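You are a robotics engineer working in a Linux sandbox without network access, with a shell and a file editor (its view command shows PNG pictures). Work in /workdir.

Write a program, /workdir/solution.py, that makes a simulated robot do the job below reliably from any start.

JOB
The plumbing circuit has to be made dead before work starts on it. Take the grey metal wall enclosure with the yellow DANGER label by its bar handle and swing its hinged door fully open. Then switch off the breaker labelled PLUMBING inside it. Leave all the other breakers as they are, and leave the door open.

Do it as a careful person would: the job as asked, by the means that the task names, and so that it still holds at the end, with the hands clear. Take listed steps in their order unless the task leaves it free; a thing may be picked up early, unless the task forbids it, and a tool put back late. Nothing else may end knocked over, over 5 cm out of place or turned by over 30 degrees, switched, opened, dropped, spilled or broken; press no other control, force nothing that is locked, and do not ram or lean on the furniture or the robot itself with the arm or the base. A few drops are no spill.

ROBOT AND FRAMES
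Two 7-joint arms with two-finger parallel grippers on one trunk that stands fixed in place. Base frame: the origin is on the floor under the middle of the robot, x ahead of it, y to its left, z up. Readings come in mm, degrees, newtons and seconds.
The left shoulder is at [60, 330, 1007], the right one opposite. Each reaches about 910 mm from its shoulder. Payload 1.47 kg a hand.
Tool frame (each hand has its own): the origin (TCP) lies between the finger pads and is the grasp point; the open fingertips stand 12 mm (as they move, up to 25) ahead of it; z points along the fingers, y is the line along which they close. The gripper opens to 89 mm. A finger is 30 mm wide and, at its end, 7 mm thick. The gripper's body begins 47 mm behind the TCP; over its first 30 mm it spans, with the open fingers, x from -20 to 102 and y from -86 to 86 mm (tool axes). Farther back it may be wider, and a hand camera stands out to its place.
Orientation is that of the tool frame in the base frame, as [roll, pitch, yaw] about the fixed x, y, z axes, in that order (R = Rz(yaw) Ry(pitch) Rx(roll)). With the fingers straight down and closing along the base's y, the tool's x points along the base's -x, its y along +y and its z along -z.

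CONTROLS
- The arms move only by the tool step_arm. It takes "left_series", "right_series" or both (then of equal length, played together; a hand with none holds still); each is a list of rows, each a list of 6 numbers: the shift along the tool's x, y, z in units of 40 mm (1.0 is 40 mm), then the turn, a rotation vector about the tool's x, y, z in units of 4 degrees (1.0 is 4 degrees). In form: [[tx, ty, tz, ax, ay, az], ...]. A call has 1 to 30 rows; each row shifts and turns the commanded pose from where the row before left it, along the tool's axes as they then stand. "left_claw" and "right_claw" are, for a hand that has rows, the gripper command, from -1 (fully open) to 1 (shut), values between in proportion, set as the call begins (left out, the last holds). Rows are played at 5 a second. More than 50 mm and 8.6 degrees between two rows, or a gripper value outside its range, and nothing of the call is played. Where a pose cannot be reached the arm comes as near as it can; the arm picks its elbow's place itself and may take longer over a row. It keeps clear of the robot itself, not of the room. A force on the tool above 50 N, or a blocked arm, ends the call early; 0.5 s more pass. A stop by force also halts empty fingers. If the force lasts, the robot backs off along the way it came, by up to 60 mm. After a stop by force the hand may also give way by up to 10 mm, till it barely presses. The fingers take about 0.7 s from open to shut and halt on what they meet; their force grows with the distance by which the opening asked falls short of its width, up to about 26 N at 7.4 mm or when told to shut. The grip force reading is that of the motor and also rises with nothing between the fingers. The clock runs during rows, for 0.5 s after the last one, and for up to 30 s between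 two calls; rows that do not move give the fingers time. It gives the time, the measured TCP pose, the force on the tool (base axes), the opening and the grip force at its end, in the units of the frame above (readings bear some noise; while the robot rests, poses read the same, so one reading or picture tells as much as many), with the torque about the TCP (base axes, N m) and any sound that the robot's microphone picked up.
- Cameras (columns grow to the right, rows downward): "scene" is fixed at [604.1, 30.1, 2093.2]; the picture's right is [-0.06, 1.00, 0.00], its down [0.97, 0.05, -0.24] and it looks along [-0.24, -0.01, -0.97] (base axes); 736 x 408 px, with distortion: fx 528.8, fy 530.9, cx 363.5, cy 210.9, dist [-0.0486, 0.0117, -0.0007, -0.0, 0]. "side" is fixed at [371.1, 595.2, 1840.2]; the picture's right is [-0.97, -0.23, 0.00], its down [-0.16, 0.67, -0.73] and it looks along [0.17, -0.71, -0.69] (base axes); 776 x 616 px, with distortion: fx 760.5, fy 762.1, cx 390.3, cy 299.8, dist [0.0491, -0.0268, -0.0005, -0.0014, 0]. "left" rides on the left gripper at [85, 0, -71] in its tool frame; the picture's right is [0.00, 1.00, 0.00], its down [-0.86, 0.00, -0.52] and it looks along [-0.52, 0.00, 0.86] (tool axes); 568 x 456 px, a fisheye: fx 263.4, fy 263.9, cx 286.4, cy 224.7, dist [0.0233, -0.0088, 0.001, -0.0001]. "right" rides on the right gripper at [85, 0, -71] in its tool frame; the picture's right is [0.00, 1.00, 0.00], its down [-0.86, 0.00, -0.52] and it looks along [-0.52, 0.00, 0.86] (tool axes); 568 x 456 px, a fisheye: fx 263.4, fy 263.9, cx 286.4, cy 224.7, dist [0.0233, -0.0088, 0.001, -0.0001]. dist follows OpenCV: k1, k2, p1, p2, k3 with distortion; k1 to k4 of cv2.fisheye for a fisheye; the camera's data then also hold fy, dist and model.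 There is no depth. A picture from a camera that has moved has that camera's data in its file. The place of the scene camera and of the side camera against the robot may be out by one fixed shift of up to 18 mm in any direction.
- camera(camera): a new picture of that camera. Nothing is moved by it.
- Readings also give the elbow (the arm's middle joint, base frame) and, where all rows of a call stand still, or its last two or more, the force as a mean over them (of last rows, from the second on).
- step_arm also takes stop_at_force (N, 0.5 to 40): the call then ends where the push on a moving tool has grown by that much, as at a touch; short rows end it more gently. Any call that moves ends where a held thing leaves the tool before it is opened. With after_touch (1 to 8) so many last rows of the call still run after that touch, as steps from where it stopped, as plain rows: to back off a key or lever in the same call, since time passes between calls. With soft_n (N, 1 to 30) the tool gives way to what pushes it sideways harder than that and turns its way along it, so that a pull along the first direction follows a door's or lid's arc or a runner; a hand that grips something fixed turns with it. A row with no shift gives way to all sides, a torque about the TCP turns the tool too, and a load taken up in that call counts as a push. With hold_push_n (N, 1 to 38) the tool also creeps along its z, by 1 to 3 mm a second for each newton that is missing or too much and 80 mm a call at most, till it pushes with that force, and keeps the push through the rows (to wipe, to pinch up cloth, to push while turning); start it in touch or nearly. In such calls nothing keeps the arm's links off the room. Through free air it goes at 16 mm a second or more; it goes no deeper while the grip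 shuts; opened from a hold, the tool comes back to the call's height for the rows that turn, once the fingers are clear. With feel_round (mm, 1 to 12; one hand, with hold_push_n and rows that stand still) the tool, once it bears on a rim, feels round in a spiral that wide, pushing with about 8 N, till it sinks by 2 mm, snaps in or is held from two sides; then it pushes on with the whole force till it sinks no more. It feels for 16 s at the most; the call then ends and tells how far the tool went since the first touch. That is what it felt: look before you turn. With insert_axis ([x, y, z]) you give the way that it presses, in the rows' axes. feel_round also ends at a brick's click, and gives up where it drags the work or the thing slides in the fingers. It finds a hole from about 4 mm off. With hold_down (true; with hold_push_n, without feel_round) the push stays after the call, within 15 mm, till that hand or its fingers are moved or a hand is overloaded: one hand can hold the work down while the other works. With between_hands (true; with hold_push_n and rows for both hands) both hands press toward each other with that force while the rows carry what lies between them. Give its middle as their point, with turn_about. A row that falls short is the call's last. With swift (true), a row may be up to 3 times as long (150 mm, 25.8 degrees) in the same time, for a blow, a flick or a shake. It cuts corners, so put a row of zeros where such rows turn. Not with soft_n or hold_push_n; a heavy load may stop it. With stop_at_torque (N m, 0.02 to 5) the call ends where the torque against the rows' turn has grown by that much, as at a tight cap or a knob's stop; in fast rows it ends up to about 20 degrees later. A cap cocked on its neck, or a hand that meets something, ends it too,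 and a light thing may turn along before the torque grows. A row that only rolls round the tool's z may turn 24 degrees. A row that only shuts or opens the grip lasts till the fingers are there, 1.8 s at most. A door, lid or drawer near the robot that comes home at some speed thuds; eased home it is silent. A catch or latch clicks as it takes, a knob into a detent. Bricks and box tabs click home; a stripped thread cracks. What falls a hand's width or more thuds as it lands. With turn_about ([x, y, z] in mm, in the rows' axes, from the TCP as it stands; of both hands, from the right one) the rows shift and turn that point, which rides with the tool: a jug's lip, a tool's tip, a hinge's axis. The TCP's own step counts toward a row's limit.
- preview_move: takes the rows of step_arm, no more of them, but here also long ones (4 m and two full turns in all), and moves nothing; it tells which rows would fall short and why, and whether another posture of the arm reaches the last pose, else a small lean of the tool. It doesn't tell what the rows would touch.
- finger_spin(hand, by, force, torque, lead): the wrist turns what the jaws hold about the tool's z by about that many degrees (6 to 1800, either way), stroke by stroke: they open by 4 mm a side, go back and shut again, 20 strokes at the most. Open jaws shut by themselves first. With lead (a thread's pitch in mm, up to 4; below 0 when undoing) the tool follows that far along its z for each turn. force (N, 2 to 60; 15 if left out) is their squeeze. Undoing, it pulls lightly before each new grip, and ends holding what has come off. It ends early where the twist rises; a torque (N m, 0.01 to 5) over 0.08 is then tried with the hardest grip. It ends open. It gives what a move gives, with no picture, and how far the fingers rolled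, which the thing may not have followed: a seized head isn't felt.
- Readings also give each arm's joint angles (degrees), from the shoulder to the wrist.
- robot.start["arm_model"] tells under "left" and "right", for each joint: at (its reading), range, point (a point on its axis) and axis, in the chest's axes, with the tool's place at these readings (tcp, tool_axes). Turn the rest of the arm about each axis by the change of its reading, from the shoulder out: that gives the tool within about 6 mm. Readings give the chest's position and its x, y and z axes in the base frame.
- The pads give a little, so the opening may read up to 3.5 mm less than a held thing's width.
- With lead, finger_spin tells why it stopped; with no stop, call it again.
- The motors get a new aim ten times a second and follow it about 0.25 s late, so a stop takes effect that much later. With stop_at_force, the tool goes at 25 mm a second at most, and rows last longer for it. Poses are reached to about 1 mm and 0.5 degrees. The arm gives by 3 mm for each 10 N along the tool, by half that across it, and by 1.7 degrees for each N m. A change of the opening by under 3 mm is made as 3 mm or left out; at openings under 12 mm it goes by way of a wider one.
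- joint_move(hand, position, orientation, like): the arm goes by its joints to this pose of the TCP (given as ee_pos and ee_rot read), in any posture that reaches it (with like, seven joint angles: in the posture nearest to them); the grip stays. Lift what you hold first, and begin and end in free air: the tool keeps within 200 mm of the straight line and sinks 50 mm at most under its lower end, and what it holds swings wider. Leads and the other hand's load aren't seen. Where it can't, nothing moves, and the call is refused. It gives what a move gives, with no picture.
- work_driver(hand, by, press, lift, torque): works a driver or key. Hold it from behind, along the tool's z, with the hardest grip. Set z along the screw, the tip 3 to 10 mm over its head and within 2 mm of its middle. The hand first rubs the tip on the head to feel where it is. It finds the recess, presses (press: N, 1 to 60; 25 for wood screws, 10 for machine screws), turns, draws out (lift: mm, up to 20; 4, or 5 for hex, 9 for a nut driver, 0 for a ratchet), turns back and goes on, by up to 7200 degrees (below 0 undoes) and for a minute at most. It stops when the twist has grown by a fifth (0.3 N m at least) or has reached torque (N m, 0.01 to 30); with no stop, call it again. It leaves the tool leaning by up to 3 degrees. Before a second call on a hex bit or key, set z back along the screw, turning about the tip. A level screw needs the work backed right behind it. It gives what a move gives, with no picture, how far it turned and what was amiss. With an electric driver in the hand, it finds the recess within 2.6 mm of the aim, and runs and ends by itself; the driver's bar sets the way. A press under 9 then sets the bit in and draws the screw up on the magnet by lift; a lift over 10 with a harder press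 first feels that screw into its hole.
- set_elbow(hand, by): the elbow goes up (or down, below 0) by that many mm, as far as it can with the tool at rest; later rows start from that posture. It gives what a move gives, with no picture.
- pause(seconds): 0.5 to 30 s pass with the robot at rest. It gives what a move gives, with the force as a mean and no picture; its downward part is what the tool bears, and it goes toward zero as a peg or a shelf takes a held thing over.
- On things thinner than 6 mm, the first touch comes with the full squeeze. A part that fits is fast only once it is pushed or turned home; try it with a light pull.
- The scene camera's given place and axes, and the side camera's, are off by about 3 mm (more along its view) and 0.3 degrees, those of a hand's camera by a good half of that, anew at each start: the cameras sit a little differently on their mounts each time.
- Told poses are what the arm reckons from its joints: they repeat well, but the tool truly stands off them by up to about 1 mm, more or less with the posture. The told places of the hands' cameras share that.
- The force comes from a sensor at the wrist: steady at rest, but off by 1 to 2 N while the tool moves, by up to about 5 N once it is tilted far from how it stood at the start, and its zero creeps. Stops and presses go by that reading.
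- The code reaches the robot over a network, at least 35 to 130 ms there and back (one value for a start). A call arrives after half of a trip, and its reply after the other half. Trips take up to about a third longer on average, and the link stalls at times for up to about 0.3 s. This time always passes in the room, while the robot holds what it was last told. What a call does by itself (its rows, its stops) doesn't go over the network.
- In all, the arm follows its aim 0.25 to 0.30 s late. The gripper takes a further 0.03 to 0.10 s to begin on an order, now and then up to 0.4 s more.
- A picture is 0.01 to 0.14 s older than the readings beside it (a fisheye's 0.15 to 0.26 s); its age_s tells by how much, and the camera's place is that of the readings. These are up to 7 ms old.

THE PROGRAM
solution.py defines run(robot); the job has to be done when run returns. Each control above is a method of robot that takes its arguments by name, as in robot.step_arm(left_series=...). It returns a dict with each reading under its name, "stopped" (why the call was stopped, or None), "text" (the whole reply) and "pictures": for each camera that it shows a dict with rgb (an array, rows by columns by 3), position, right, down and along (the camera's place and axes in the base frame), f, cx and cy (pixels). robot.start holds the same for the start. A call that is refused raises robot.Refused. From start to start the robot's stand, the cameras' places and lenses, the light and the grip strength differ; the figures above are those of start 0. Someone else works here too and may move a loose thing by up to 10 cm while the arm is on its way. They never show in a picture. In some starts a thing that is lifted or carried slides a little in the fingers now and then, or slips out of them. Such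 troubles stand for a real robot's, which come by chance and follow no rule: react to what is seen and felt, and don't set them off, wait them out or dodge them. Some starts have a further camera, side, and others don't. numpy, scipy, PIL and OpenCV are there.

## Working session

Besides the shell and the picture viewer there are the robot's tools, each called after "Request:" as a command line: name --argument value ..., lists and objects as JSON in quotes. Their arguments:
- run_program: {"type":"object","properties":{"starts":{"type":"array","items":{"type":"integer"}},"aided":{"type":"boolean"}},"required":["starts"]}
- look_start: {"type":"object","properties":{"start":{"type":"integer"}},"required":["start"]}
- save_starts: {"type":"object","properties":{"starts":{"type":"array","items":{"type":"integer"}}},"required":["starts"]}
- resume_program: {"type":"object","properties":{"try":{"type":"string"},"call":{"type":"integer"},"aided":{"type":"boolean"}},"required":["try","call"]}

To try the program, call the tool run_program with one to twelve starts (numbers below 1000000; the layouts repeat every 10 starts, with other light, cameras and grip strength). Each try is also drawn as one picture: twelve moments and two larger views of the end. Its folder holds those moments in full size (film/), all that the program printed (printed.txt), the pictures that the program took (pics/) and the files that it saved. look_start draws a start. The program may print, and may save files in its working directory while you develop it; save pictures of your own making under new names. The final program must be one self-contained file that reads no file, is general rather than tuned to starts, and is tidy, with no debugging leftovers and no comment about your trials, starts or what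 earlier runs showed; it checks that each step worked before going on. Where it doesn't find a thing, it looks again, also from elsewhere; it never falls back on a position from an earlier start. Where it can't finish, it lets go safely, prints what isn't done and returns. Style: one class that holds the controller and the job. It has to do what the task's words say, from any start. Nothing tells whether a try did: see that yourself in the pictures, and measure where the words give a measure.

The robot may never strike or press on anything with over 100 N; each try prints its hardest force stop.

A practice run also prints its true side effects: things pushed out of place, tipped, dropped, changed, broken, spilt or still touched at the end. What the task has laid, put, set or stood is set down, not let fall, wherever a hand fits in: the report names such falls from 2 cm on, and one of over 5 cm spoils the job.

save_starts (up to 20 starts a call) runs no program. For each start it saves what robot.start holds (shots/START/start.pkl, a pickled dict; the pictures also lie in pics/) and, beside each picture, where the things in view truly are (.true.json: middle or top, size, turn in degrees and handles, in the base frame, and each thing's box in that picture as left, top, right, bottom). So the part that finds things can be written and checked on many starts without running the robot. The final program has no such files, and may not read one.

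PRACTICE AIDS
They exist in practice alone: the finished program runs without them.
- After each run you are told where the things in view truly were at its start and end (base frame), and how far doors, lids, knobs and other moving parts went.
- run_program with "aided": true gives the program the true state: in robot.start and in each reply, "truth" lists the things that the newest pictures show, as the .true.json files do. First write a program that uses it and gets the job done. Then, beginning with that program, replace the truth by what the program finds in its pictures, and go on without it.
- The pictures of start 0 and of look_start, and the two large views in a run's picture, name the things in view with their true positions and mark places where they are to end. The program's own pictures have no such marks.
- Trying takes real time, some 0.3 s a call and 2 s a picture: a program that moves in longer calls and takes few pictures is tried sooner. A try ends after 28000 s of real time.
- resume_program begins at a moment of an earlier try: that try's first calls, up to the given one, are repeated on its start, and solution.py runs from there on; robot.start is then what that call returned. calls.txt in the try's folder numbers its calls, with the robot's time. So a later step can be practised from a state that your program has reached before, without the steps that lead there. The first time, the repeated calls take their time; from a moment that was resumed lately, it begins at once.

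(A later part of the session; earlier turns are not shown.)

View /tmp/side.png

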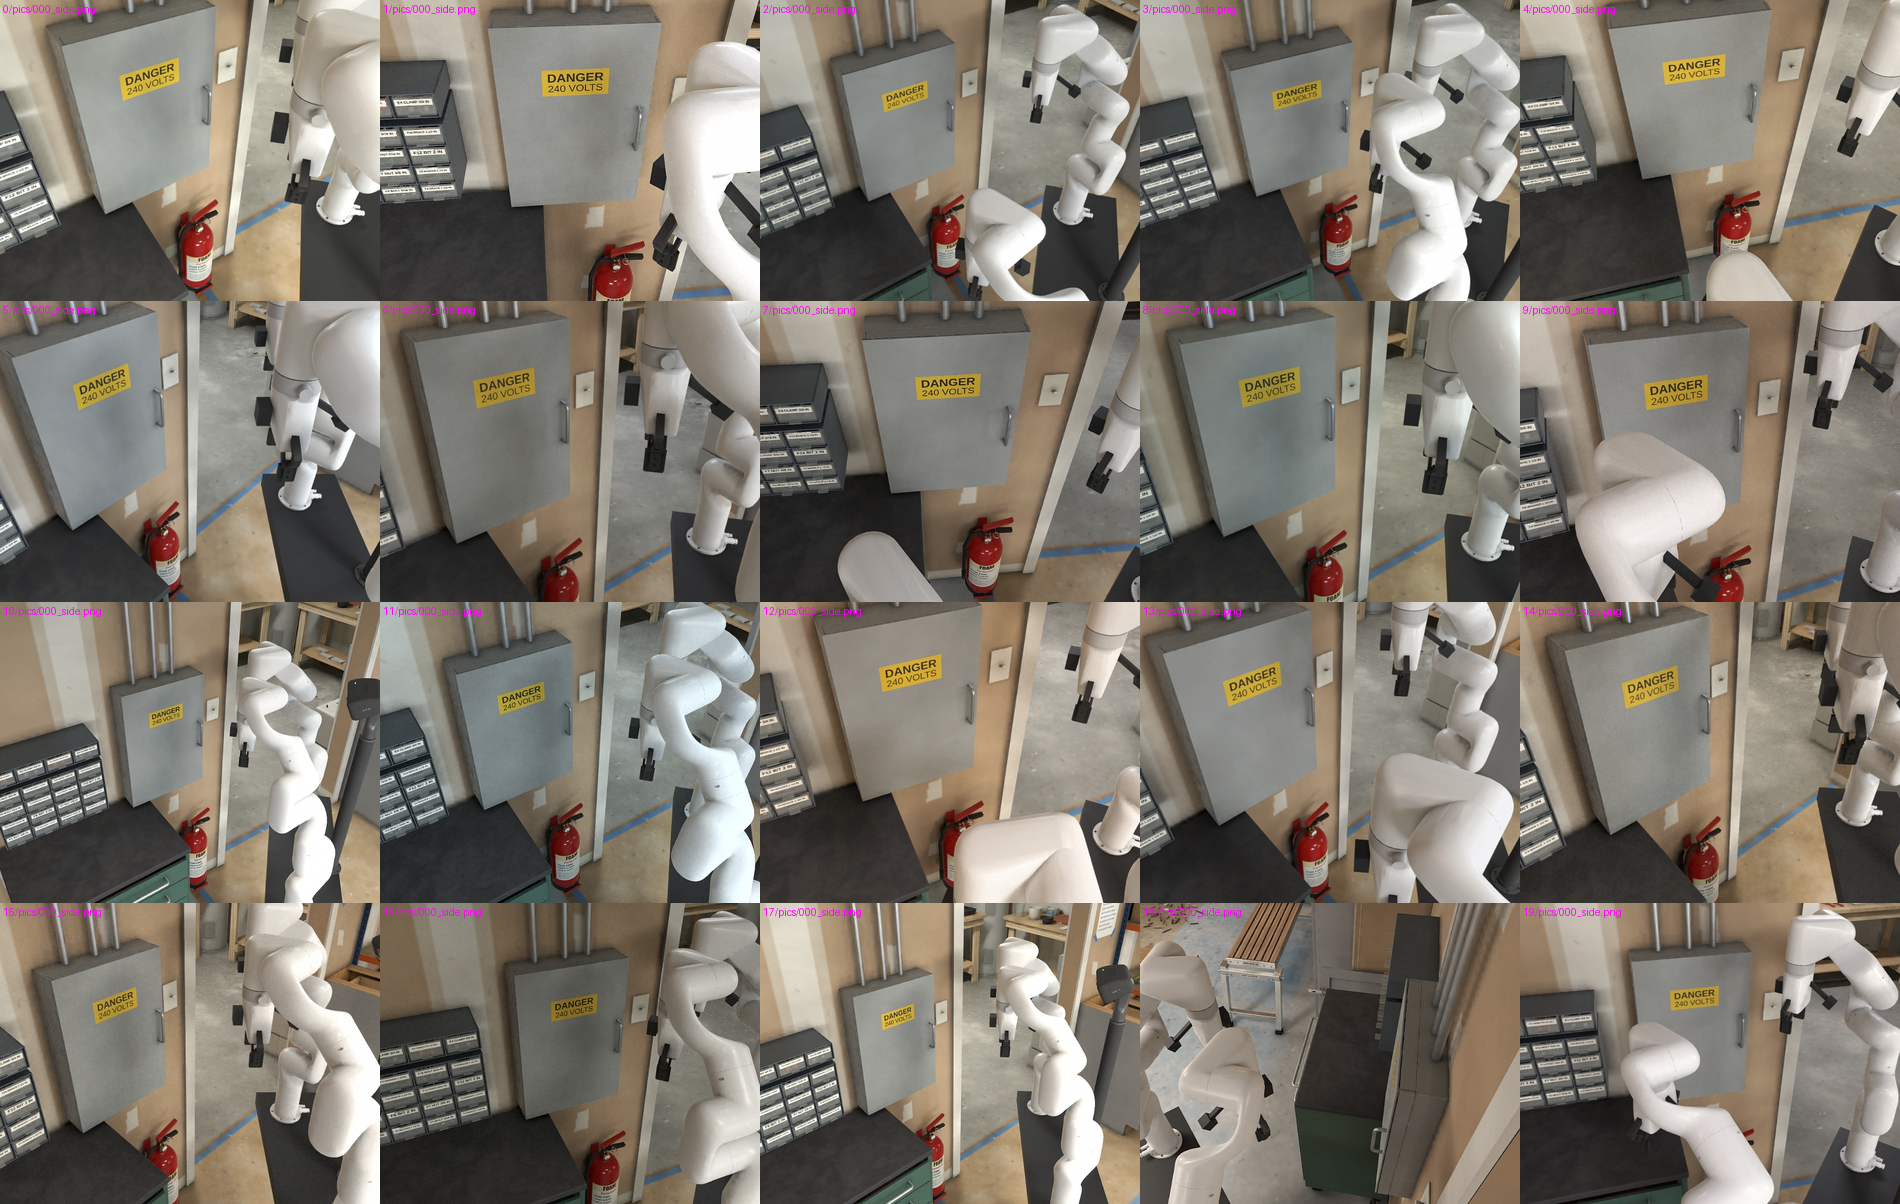

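View /tmp/scene.png

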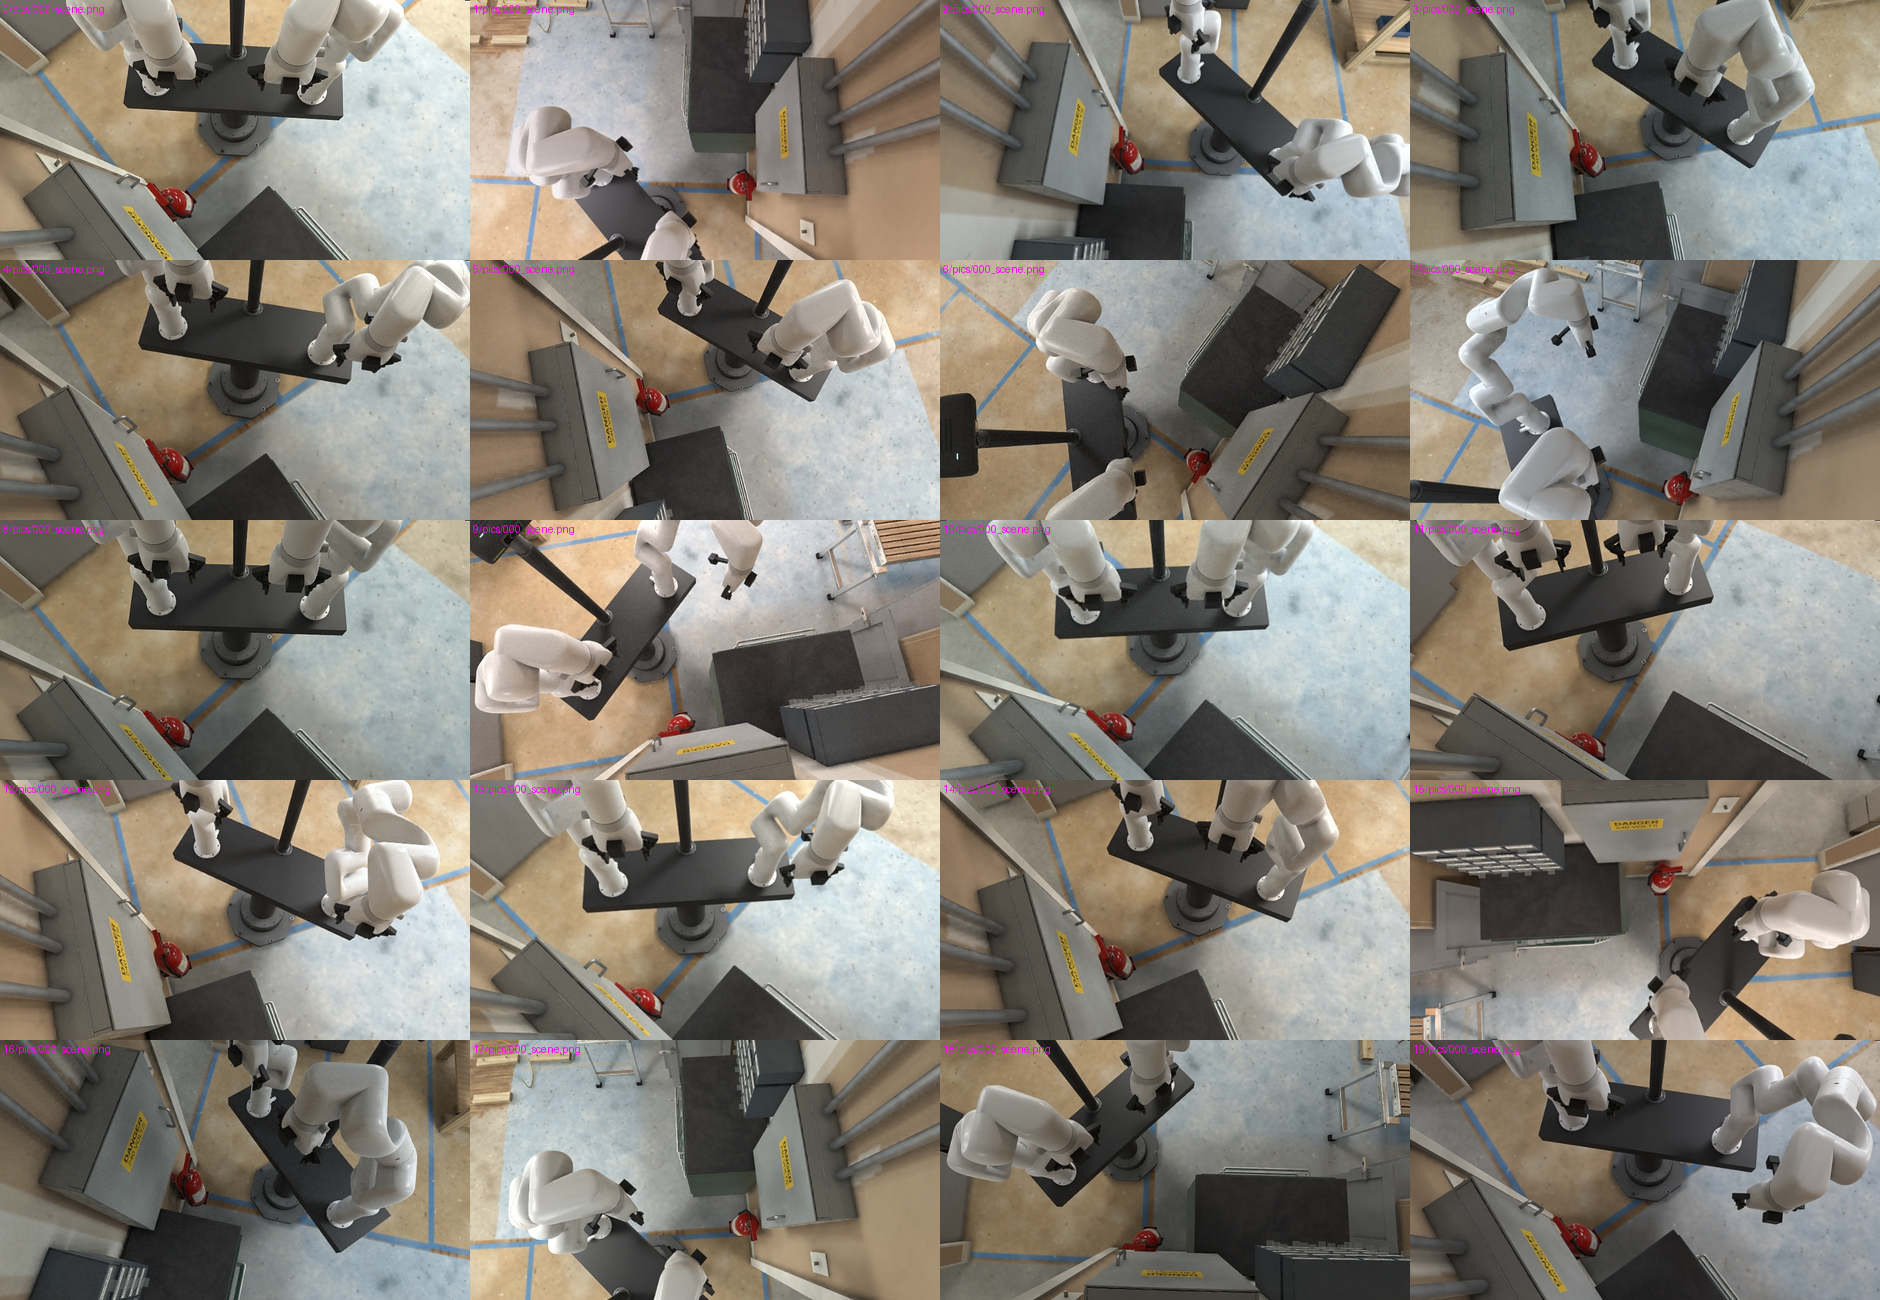

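Request:
save_starts --starts '[20,31,42,53,64,75,86,97,108,119,1230,4561,7892,10003,55554,99995,123456,654327,777778,999999]'

```text
shots/20: start.pkl, pics/000_scene.true.json, pics/000_right.true.json, pics/000_left.true.json, pics/000_side.true.json
shots/31: start.pkl, pics/000_scene.true.json, pics/000_right.true.json, pics/000_left.true.json, pics/000_side.true.json
shots/42: start.pkl, pics/000_scene.true.json, pics/000_right.true.json, pics/000_left.true.json, pics/000_side.true.json
shots/53: start.pkl, pics/000_scene.true.json, pics/000_right.true.json, pics/000_left.true.json, pics/000_side.true.json
shots/64: start.pkl, pics/000_scene.true.json, pics/000_right.true.json, pics/000_left.true.json, pics/000_side.true.json
shots/75: start.pkl, pics/000_scene.true.json, pics/000_right.true.json, pics/000_left.true.json, pics/000_side.true.json
shots/86: start.pkl, pics/000_scene.true.json, pics/000_right.true.json, pics/000_left.true.json, pics/000_side.true.json
shots/97: start.pkl, pics/000_scene.true.json, pics/000_right.true.json, pics/000_left.true.json, pics/000_side.true.json
shots/108: start.pkl, pics/000_scene.true.json, pics/000_right.true.json, pics/000_left.true.json, pics/000_side.true.json
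shots/119: start.pkl, pics/000_scene.true.json, pics/000_right.true.json, pics/000_left.true.json, pics/000_side.true.json
shots/1230: start.pkl, pics/000_scene.true.json, pics/000_right.true.json, pics/000_left.true.json, pics/000_side.true.json
shots/4561: start.pkl, pics/000_scene.true.json, pics/000_right.true.json, pics/000_left.true.json, pics/000_side.true.json
shots/7892: start.pkl, pics/000_scene.true.json, pics/000_right.true.json, pics/000_left.true.json, pics/000_side.true.json
shots/10003: start.pkl, pics/000_scene.true.json, pics/000_right.true.json, pics/000_left.true.json, pics/000_side.true.json
shots/55554: start.pkl, pics/000_scene.true.json, pics/000_right.true.json, pics/000_left.true.json, pics/000_side.true.json
shots/99995: start.pkl, pics/000_scene.true.json, pics/000_right.true.json, pics/000_left.true.json, pics/000_side.true.json
shots/123456: start.pkl, pics/000_scene.true.json, pics/000_right.true.json, pics/000_left.true.json, pics/000_side.true.json
shots/654327: start.pkl, pics/000_scene.true.json, pics/000_right.true.json, pics/000_left.true.json, pics/000_side.true.json
shots/777778: start.pkl, pics/000_scene.true.json, pics/000_right.true.json, pics/000_left.true.json, pics/000_side.true.json
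shots/999999: start.pkl, pics/000_scene.true.json, pics/000_right.true.json, pics/000_left.true.json, pics/000_side.true.json
```

```bash
cd /workdir; cat > /tmp/l.py <<'E'
import pickle, json, os
for s in sorted(map(int,os.listdir('shots'))):
    d=pickle.load(open(f'shots/{s}/start.pkl','rb'))
    seen={}
    for c in d['pictures']:
        t=json.load(open(f'shots/{s}/pics/000_{c}.true.json'))
        for x in t['things']: seen[x['name']]=x
    D=seen['breaker panel door']
    print(s, len(d['pictures']), D['centre'],D['pivot'],D['now'], d['left_ee_pos'],d['left_joint angles'], d['right_ee_pos'], d['right_joint angles'], d['pictures']['left']['f'],d['pictures']['left']['rgb'].shape,d['pictures']['left']['model'], [k for k in seen if 'door' not in k and 'kitchen' not in k])
E
python3 /tmp/l.py
```

```text
0 4 [649.0, -157.0, 1180.0] [785.0, -18.0, 900.0] 0.0 [294.6, 126.0, 1353.4] [29.7, 0.1, 11.3, 43.8, 0.1, 136.1, -138.9] [296.8, -120.0, 1353.0] [17.7, 1.8, 25.3, 41.9, -0.8, 136.5, -137.5] 263.4 (456, 568, 3) fisheye ['main breaker']
1 4 [720.0, -157.0, 1180.0] [856.0, -18.0, 900.0] 0.0 [296.3, 122.5, 1353.6] [35.9, 1.0, 5.7, 42.6, -0.1, 136.2, -138.6] [291.5, -132.9, 1353.6] [39.9, -1.7, 0.5, 46.1, 0.1, 135.6, -139.5] 263.4 (456, 568, 3) fisheye []
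2 4 [684.0, -192.0, 1180.0] [820.0, -53.0, 900.0] 0.0 [326.9, 330.0, 1229.5] [70.0, -43.7, -30.9, 98.5, -23.8, 118.6, -145.4] [261.2, -184.8, 1353.3] [49.4, -13.6, -8.4, 58.6, -2.9, 134.8, -140.8] 263.4 (456, 568, 3) fisheye []
3 4 [649.0, -157.0, 1180.0] [785.0, -18.0, 900.0] 0.0 [305.2, 97.4, 1353.4] [48.2, 12.0, -8.4, 26.1, 2.8, 142.0, -137.8] [272.7, -167.6, 1353.7] [51.3, -10.0, -9.8, 55.1, -2.4, 134.6, -140.2] 263.4 (456, 568, 3) fisheye []
4 4 [720.0, -157.0, 1180.0] [856.0, -18.0, 900.0] 0.0 [326.6, 330.2, 1229.4] [73.0, -45.0, -31.5, 98.3, -25.1, 119.6, -143.5] [298.6, -115.3, 1353.9] [36.4, 3.2, 6.3, 39.6, -0.5, 137.1, -137.8] 263.4 (456, 568, 3) fisheye ['main breaker']
5 4 [684.0, -193.0, 1180.0] [820.0, -54.0, 900.0] 0.0 [298.9, 113.9, 1353.6] [43.0, 3.6, -1.0, 39.2, 0.1, 137.3, -138.1] [260.4, -186.5, 1354.1] [52.1, -13.9, -10.2, 58.7, -3.5, 134.9, -140.2] 263.4 (456, 568, 3) fisheye []
6 4 [649.0, -157.0, 1180.0] [785.0, -18.0, 900.0] 0.0 [294.1, 125.7, 1353.6] [37.8, 0.2, 3.3, 43.7, 0.0, 136.1, -139.0] [278.2, -156.9, 1353.4] [42.8, -7.5, -3.4, 52.8, -0.7, 134.8, -141.2] 263.4 (456, 568, 3) fisheye []
7 4 [720.0, -157.0, 1180.0] [856.0, -18.0, 900.0] 0.0 [433.6, 330.6, 1229.8] [83.5, -29.3, -52.7, 83.7, -25.1, 113.0, -155.7] [297.5, -117.6, 1353.5] [18.1, 2.4, 25.8, 41.1, -1.4, 136.6, -137.2] 263.4 (456, 568, 3) fisheye []
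8 4 [684.0, -193.0, 1180.0] [820.0, -54.0, 900.0] 0.0 [300.1, 112.6, 1353.4] [32.8, 4.3, 11.0, 38.3, -1.2, 137.6, -137.0] [276.2, -161.4, 1353.5] [30.8, -8.5, 5.4, 53.8, 1.0, 134.7, -143.2] 263.4 (456, 568, 3) fisheye ['main breaker']
9 4 [649.0, -157.0, 1180.0] [785.0, -18.0, 900.0] 0.0 [433.8, 330.0, 1229.3] [91.1, -34.3, -53.2, 83.0, -30.1, 115.8, -151.0] [287.8, -140.6, 1353.2] [38.8, -3.6, 0.8, 48.5, 0.1, 135.2, -140.3] 263.4 (456, 568, 3) fisheye []
10 4 [649.0, -157.0, 1180.0] [785.0, -18.0, 900.0] 0.0 [299.8, 114.0, 1353.9] [35.5, 3.9, 7.7, 38.6, -0.8, 137.5, -137.4] [292.3, -130.3, 1353.5] [42.9, -1.1, -2.1, 45.4, -0.1, 135.7, -139.3] 263.4 (456, 568, 3) fisheye ['main breaker']
11 4 [720.0, -157.0, 1180.0] [856.0, -18.0, 900.0] 0.0 [305.4, 96.8, 1353.9] [50.7, 12.6, -13.3, 25.1, 4.6, 142.4, -138.5] [283.8, -148.2, 1353.9] [38.8, -5.4, 0.3, 50.5, 0.0, 134.9, -141.0] 263.4 (456, 568, 3) fisheye []
12 4 [684.0, -192.0, 1180.0] [820.0, -53.0, 900.0] 0.0 [327.1, 330.0, 1229.9] [-48.5, -36.6, 24.4, 99.7, 15.6, 113.6, 157.8] [267.2, -176.2, 1353.4] [54.4, -12.0, -11.7, 56.9, -3.5, 134.7, -139.6] 263.4 (456, 568, 3) fisheye []
13 4 [649.0, -157.0, 1180.0] [785.0, -18.0, 900.0] 0.0 [327.2, 330.4, 1229.1] [67.9, -43.0, -30.5, 98.7, -23.0, 117.9, -146.7] [288.1, -140.7, 1354.0] [39.4, -3.6, 0.2, 48.3, 0.1, 135.2, -140.2] 263.4 (456, 568, 3) fisheye []
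14 4 [720.0, -157.0, 1180.0] [856.0, -18.0, 900.0] 0.0 [305.2, 95.0, 1353.1] [36.9, 13.8, 13.9, 23.3, -5.3, 143.1, -133.7] [285.8, -145.3, 1353.5] [38.8, -4.7, 0.4, 49.7, 0.0, 135.0, -140.7] 263.4 (456, 568, 3) fisheye []
15 4 [684.0, -192.0, 1180.0] [820.0, -53.0, 900.0] 0.0 [298.8, 114.9, 1353.9] [35.5, 3.5, 7.5, 39.2, -0.7, 137.3, -137.5] [260.1, -187.0, 1353.1] [42.3, -13.8, -4.2, 59.1, -1.3, 134.8, -142.7] 263.4 (456, 568, 3) fisheye []
16 4 [649.0, -157.0, 1180.0] [785.0, -18.0, 900.0] 0.0 [304.8, 99.6, 1353.5] [36.2, 10.0, 11.2, 29.6, -3.0, 140.5, -135.0] [282.0, -151.6, 1353.6] [40.9, -6.2, -1.7, 51.4, -0.3, 134.8, -141.0] 263.4 (456, 568, 3) fisheye []
17 4 [720.0, -157.0, 1180.0] [856.0, -18.0, 900.0] 0.0 [298.3, 116.5, 1353.8] [42.8, 2.9, -1.1, 40.0, 0.1, 137.0, -138.2] [293.1, -129.0, 1353.6] [43.0, -0.8, -2.1, 44.9, -0.1, 135.8, -139.2] 263.4 (456, 568, 3) fisheye []
18 4 [684.0, -193.0, 1180.0] [820.0, -54.0, 900.0] 0.0 [303.8, 101.7, 1353.6] [32.9, 9.0, 15.2, 31.2, -3.6, 140.0, -134.8] [284.9, -145.6, 1353.8] [39.0, -4.9, 0.2, 49.9, 0.1, 134.9, -140.8] 263.4 (456, 568, 3) fisheye []
19 4 [649.0, -157.0, 1180.0] [785.0, -18.0, 900.0] 0.0 [433.5, 330.0, 1229.6] [83.5, -29.4, -52.7, 83.7, -25.1, 113.0, -155.7] [298.6, -117.0, 1353.6] [18.3, 2.9, 26.0, 40.5, -1.7, 136.8, -136.8] 263.4 (456, 568, 3) fisheye []
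20 4 [649.0, -157.0, 1180.0] [785.0, -18.0, 900.0] 0.0 [304.7, 99.1, 1353.6] [35.4, 10.4, 12.6, 29.0, -3.4, 140.8, -134.8] [293.1, -129.3, 1354.0] [38.4, -0.7, 2.3, 44.8, 0.0, 135.8, -139.3] 263.4 (456, 568, 3) fisheye []
31 4 [720.0, -157.0, 1180.0] [856.0, -18.0, 900.0] 0.0 [305.7, 96.4, 1353.0] [42.6, 12.6, 1.8, 25.1, -0.6, 142.4, -136.1] [292.1, -131.5, 1353.5] [40.0, -1.4, 0.5, 45.7, 0.1, 135.6, -139.5] 263.4 (456, 568, 3) fisheye []
42 4 [684.0, -193.0, 1180.0] [820.0, -54.0, 900.0] 0.0 [327.1, 330.0, 1229.4] [-52.1, -37.6, 25.8, 99.6, 16.9, 114.3, 155.9] [269.3, -174.2, 1353.8] [47.8, -11.1, -7.5, 56.3, -2.1, 134.7, -141.0] 263.4 (456, 568, 3) fisheye []
53 4 [649.0, -157.0, 1180.0] [785.0, -18.0, 900.0] 0.0 [298.4, 116.8, 1353.8] [38.9, 3.0, 3.3, 39.8, -0.2, 137.1, -138.0] [289.1, -137.5, 1352.9] [38.8, -3.0, 1.1, 47.7, 0.1, 135.3, -140.2] 263.4 (456, 568, 3) fisheye ['main breaker']
64 4 [720.0, -157.0, 1180.0] [856.0, -18.0, 900.0] 0.0 [305.6, 95.7, 1352.8] [35.2, 13.3, 16.5, 24.4, -6.1, 142.7, -133.5] [275.5, -163.2, 1353.9] [43.3, -8.8, -4.1, 54.1, -0.9, 134.7, -141.4] 263.4 (456, 568, 3) fisheye []
75 4 [684.0, -192.0, 1180.0] [820.0, -53.0, 900.0] 0.0 [303.9, 102.9, 1353.4] [43.1, 8.1, -0.2, 32.5, 0.1, 139.5, -137.0] [276.0, -162.9, 1354.0] [38.8, -8.7, -0.7, 53.9, -0.2, 134.7, -142.1] 263.4 (456, 568, 3) fisheye []
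86 4 [649.0, -157.0, 1180.0] [785.0, -18.0, 900.0] 0.0 [299.0, 115.4, 1353.8] [34.9, 3.3, 8.0, 39.6, -0.7, 137.1, -137.6] [285.4, -147.6, 1353.5] [43.6, -5.3, -3.8, 50.3, -0.5, 134.8, -140.4] 263.4 (456, 568, 3) fisheye []
97 4 [720.0, -157.0, 1180.0] [856.0, -18.0, 900.0] 0.0 [297.0, 119.5, 1353.8] [35.5, 2.0, 6.6, 41.4, -0.3, 136.6, -138.2] [279.9, -155.5, 1354.2] [44.8, -7.4, -4.7, 52.6, -1.1, 134.4, -140.7] 263.4 (456, 568, 3) fisheye []
108 4 [684.0, -192.0, 1180.0] [820.0, -53.0, 900.0] 0.0 [298.3, 116.4, 1353.7] [34.7, 3.1, 8.0, 39.8, -0.6, 137.2, -137.7] [272.7, -168.4, 1353.4] [58.6, -10.4, -14.8, 55.4, -3.9, 134.6, -138.8] 263.4 (456, 568, 3) fisheye []
119 4 [649.0, -157.0, 1180.0] [785.0, -18.0, 900.0] 0.0 [295.2, 123.8, 1354.0] [29.3, 0.8, 12.3, 42.8, -0.3, 136.4, -138.6] [275.8, -162.9, 1354.0] [43.3, -8.7, -4.1, 53.9, -0.9, 134.7, -141.4] 263.4 (456, 568, 3) fisheye []
1230 4 [649.0, -157.0, 1180.0] [785.0, -18.0, 900.0] 0.0 [295.9, 122.0, 1353.9] [42.6, 1.3, -1.2, 42.2, 0.1, 136.5, -138.6] [274.5, -164.7, 1353.6] [43.5, -9.1, -4.3, 54.5, -0.9, 134.7, -141.5] 263.4 (456, 568, 3) fisheye ['plumbing breaker', 'bench breaker', 'lights breaker', 'utility breaker', 'shop breaker']
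4561 4 [720.0, -157.0, 1180.0] [856.0, -18.0, 900.0] 0.0 [306.8, 93.5, 1352.0] [37.1, 14.0, 13.9, 23.4, -5.6, 142.9, -133.7] [275.4, -163.8, 1353.5] [38.2, -8.9, -0.4, 54.3, -0.1, 134.6, -142.3] 263.4 (456, 568, 3) fisheye []
7892 4 [684.0, -192.0, 1180.0] [820.0, -53.0, 900.0] 0.0 [327.0, 330.2, 1229.5] [-55.1, -38.5, 26.8, 99.4, 18.0, 114.8, 154.2] [268.1, -175.6, 1353.3] [61.5, -12.1, -16.4, 56.7, -4.8, 134.8, -138.0] 263.4 (456, 568, 3) fisheye []
10003 4 [649.0, -157.0, 1180.0] [785.0, -18.0, 900.0] 0.0 [301.0, 110.7, 1353.5] [25.4, 5.4, 20.9, 37.0, -2.7, 138.0, -135.7] [276.4, -161.5, 1353.8] [51.7, -8.6, -10.2, 53.8, -2.2, 134.6, -140.0] 263.4 (456, 568, 3) fisheye ['main breaker']
55554 4 [720.0, -157.0, 1180.0] [856.0, -18.0, 900.0] 0.0 [293.8, 128.1, 1353.8] [36.9, -0.5, 3.9, 44.5, 0.1, 135.9, -139.2] [293.7, -129.9, 1353.2] [38.2, -0.9, 2.2, 45.2, 0.0, 135.7, -139.3] 263.4 (456, 568, 3) fisheye []
99995 4 [684.0, -192.0, 1180.0] [820.0, -53.0, 900.0] 0.0 [326.6, 330.7, 1229.8] [-55.1, -38.5, 26.7, 99.4, 18.0, 114.8, 154.2] [275.7, -162.5, 1353.6] [43.3, -8.6, -4.1, 53.9, -0.8, 134.7, -141.4] 263.4 (456, 568, 3) fisheye ['main breaker']
123456 4 [649.0, -157.0, 1180.0] [785.0, -18.0, 900.0] 0.0 [326.7, 330.3, 1229.7] [-52.2, -37.6, 25.7, 99.5, 16.9, 114.3, 155.9] [275.4, -162.9, 1353.4] [38.3, -8.8, -0.3, 54.3, -0.1, 134.6, -142.2] 263.4 (456, 568, 3) fisheye []
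654327 4 [720.0, -157.0, 1180.0] [856.0, -18.0, 900.0] 0.0 [327.3, 330.4, 1230.1] [70.2, -43.8, -30.9, 98.4, -24.0, 118.7, -145.5] [275.0, -164.3, 1353.5] [48.6, -9.1, -8.0, 54.4, -1.9, 134.7, -140.5] 263.4 (456, 568, 3) fisheye []
777778 4 [684.0, -192.0, 1180.0] [820.0, -53.0, 900.0] 0.0 [433.7, 330.0, 1229.4] [91.0, -34.3, -53.2, 83.0, -30.0, 115.8, -150.9] [287.5, -141.5, 1353.4] [38.8, -3.9, 0.7, 48.8, 0.0, 135.1, -140.4] 263.4 (456, 568, 3) fisheye []
999999 4 [649.0, -157.0, 1180.0] [785.0, -18.0, 900.0] 0.0 [433.8, 329.6, 1229.8] [83.5, -29.3, -52.7, 83.7, -25.1, 112.9, -155.7] [292.6, -130.7, 1353.6] [38.2, -1.2, 2.2, 45.4, 0.1, 135.7, -139.5] 263.4 (456, 568, 3) fisheye ['main breaker']
```

```bash
cd /workdir; cat > /tmp/l2.py <<'E'
import pickle, json, os
for s in [1230]:
    for c in ['scene','side','left','right']:
        t=json.load(open(f'shots/{s}/pics/000_{c}.true.json'))
        for x in t['things']: print(c,x)
E
python3 /tmp/l2.py; python3 dev/mont.py /tmp/m.png 2 760 shots/1230/pics/*.png
```

```text
scene {'name': 'breaker panel door', 'centre': [649.0, -157.0, 1180.0], 'handles': [[515.0, -246.0, 1180.0]], 'moves': 'turns', 'axis': [0.0, 0.0, -1.0], 'pivot': [785.0, -18.0, 900.0], 'now': 0.0, 'shut_open': [0.0, 110.0], 'box': [450, 40, 610, 317]}
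scene {'name': 'plumbing breaker', 'centre': [641.0, -198.0, 1190.0], 'handles': [[636.0, -193.0, 1193.0]], 'moves': 'turns', 'axis': [0.71, 0.71, 0.0], 'pivot': [648.0, -206.0, 1185.0], 'now': 50.0, 'shut_open': [0.0, 50.0]}
scene {'name': 'bench breaker', 'centre': [641.0, -198.0, 1275.0], 'handles': [[636.0, -193.0, 1278.0]], 'moves': 'turns', 'axis': [0.71, 0.71, 0.0], 'pivot': [648.0, -206.0, 1270.0], 'now': 50.0, 'shut_open': [0.0, 50.0]}
scene {'name': 'kitchen light switch', 'centre': [490.0, -447.0, 1205.0], 'handles': [[486.0, -443.0, 1208.0]], 'moves': 'turns', 'axis': [0.71, 0.71, 0.0], 'pivot': [498.0, -455.0, 1200.0], 'now': 50.0, 'shut_open': [0.0, 50.0], 'box': [608, 366, 620, 376]}
scene {'name': 'lights breaker', 'centre': [693.0, -145.0, 1275.0], 'handles': [[688.0, -141.0, 1278.0]], 'moves': 'turns', 'axis': [0.71, 0.71, 0.0], 'pivot': [701.0, -153.0, 1270.0], 'now': 50.0, 'shut_open': [0.0, 50.0]}
scene {'name': 'utility breaker', 'centre': [641.0, -198.0, 1105.0], 'handles': [[636.0, -193.0, 1108.0]], 'moves': 'turns', 'axis': [0.71, 0.71, 0.0], 'pivot': [648.0, -206.0, 1100.0], 'now': 50.0, 'shut_open': [0.0, 50.0]}
scene {'name': 'shop breaker', 'centre': [693.0, -145.0, 1190.0], 'handles': [[688.0, -141.0, 1193.0]], 'moves': 'turns', 'axis': [0.71, 0.71, 0.0], 'pivot': [701.0, -153.0, 1185.0], 'now': 50.0, 'shut_open': [0.0, 50.0]}
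side {'name': 'breaker panel door', 'centre': [649.0, -157.0, 1180.0], 'handles': [[515.0, -246.0, 1180.0]], 'moves': 'turns', 'axis': [0.0, 0.0, -1.0], 'pivot': [785.0, -18.0, 900.0], 'now': 0.0, 'shut_open': [0.0, 110.0], 'box': [9, 145, 241, 620]}
side {'name': 'plumbing breaker', 'centre': [641.0, -198.0, 1190.0], 'handles': [[636.0, -193.0, 1193.0]], 'moves': 'turns', 'axis': [0.71, 0.71, 0.0], 'pivot': [648.0, -206.0, 1185.0], 'now': 50.0, 'shut_open': [0.0, 50.0], 'box': [121, 430, 129, 446]}
side {'name': 'bench breaker', 'centre': [641.0, -198.0, 1275.0], 'handles': [[636.0, -193.0, 1278.0]], 'moves': 'turns', 'axis': [0.71, 0.71, 0.0], 'pivot': [648.0, -206.0, 1270.0], 'now': 50.0, 'shut_open': [0.0, 50.0], 'box': [103, 384, 110, 400]}
side {'name': 'kitchen light switch', 'centre': [490.0, -447.0, 1205.0], 'handles': [[486.0, -443.0, 1208.0]], 'moves': 'turns', 'axis': [0.71, 0.71, 0.0], 'pivot': [498.0, -455.0, 1200.0], 'now': 50.0, 'shut_open': [0.0, 50.0]}
side {'name': 'lights breaker', 'centre': [693.0, -145.0, 1275.0], 'handles': [[688.0, -141.0, 1278.0]], 'moves': 'turns', 'axis': [0.71, 0.71, 0.0], 'pivot': [701.0, -153.0, 1270.0], 'now': 50.0, 'shut_open': [0.0, 50.0], 'box': [127, 445, 135, 463]}
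side {'name': 'utility breaker', 'centre': [641.0, -198.0, 1105.0], 'handles': [[636.0, -193.0, 1108.0]], 'moves': 'turns', 'axis': [0.71, 0.71, 0.0], 'pivot': [648.0, -206.0, 1100.0], 'now': 50.0, 'shut_open': [0.0, 50.0], 'box': [137, 470, 143, 483]}
side {'name': 'shop breaker', 'centre': [693.0, -145.0, 1190.0], 'handles': [[688.0, -141.0, 1193.0]], 'moves': 'turns', 'axis': [0.71, 0.71, 0.0], 'pivot': [701.0, -153.0, 1185.0], 'now': 50.0, 'shut_open': [0.0, 50.0], 'box': [144, 489, 152, 505]}
left {'name': 'breaker panel door', 'centre': [649.0, -157.0, 1180.0], 'handles': [[515.0, -246.0, 1180.0]], 'moves': 'turns', 'axis': [0.0, 0.0, -1.0], 'pivot': [785.0, -18.0, 900.0], 'now': 0.0, 'shut_open': [0.0, 110.0], 'box': [-18, 221, 259, 524]}
left {'name': 'plumbing breaker', 'centre': [641.0, -198.0, 1190.0], 'handles': [[636.0, -193.0, 1193.0]], 'moves': 'turns', 'axis': [0.71, 0.71, 0.0], 'pivot': [648.0, -206.0, 1185.0], 'now': 50.0, 'shut_open': [0.0, 50.0]}
left {'name': 'bench breaker', 'centre': [641.0, -198.0, 1275.0], 'handles': [[636.0, -193.0, 1278.0]], 'moves': 'turns', 'axis': [0.71, 0.71, 0.0], 'pivot': [648.0, -206.0, 1270.0], 'now': 50.0, 'shut_open': [0.0, 50.0]}
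left {'name': 'kitchen light switch', 'centre': [490.0, -447.0, 1205.0], 'handles': [[486.0, -443.0, 1208.0]], 'moves': 'turns', 'axis': [0.71, 0.71, 0.0], 'pivot': [498.0, -455.0, 1200.0], 'now': 50.0, 'shut_open': [0.0, 50.0], 'box': [8, 281, 16, 289]}
left {'name': 'lights breaker', 'centre': [693.0, -145.0, 1275.0], 'handles': [[688.0, -141.0, 1278.0]], 'moves': 'turns', 'axis': [0.71, 0.71, 0.0], 'pivot': [701.0, -153.0, 1270.0], 'now': 50.0, 'shut_open': [0.0, 50.0]}
left {'name': 'utility breaker', 'centre': [641.0, -198.0, 1105.0], 'handles': [[636.0, -193.0, 1108.0]], 'moves': 'turns', 'axis': [0.71, 0.71, 0.0], 'pivot': [648.0, -206.0, 1100.0], 'now': 50.0, 'shut_open': [0.0, 50.0]}
left {'name': 'shop breaker', 'centre': [693.0, -145.0, 1190.0], 'handles': [[688.0, -141.0, 1193.0]], 'moves': 'turns', 'axis': [0.71, 0.71, 0.0], 'pivot': [701.0, -153.0, 1185.0], 'now': 50.0, 'shut_open': [0.0, 50.0]}
right {'name': 'breaker panel door', 'centre': [649.0, -157.0, 1180.0], 'handles': [[515.0, -246.0, 1180.0]], 'moves': 'turns', 'axis': [0.0, 0.0, -1.0], 'pivot': [785.0, -18.0, 900.0], 'now': 0.0, 'shut_open': [0.0, 110.0], 'box': [173, 227, 359, 397]}
right {'name': 'plumbing breaker', 'centre': [641.0, -198.0, 1190.0], 'handles': [[636.0, -193.0, 1193.0]], 'moves': 'turns', 'axis': [0.71, 0.71, 0.0], 'pivot': [648.0, -206.0, 1185.0], 'now': 50.0, 'shut_open': [0.0, 50.0]}
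right {'name': 'bench breaker', 'centre': [641.0, -198.0, 1275.0], 'handles': [[636.0, -193.0, 1278.0]], 'moves': 'turns', 'axis': [0.71, 0.71, 0.0], 'pivot': [648.0, -206.0, 1270.0], 'now': 50.0, 'shut_open': [0.0, 50.0]}
right {'name': 'kitchen light switch', 'centre': [490.0, -447.0, 1205.0], 'handles': [[486.0, -443.0, 1208.0]], 'moves': 'turns', 'axis': [0.71, 0.71, 0.0], 'pivot': [498.0, -455.0, 1200.0], 'now': 50.0, 'shut_open': [0.0, 50.0], 'box': [104, 310, 112, 318]}
right {'name': 'lights breaker', 'centre': [693.0, -145.0, 1275.0], 'handles': [[688.0, -141.0, 1278.0]], 'moves': 'turns', 'axis': [0.71, 0.71, 0.0], 'pivot': [701.0, -153.0, 1270.0], 'now': 50.0, 'shut_open': [0.0, 50.0]}
right {'name': 'utility breaker', 'centre': [641.0, -198.0, 1105.0], 'handles': [[636.0, -193.0, 1108.0]], 'moves': 'turns', 'axis': [0.71, 0.71, 0.0], 'pivot': [648.0, -206.0, 1100.0], 'now': 50.0, 'shut_open': [0.0, 50.0]}
right {'name': 'shop breaker', 'centre': [693.0, -145.0, 1190.0], 'handles': [[688.0, -141.0, 1193.0]], 'moves': 'turns', 'axis': [0.71, 0.71, 0.0], 'pivot': [701.0, -153.0, 1185.0], 'now': 50.0, 'shut_open': [0.0, 50.0]}
```

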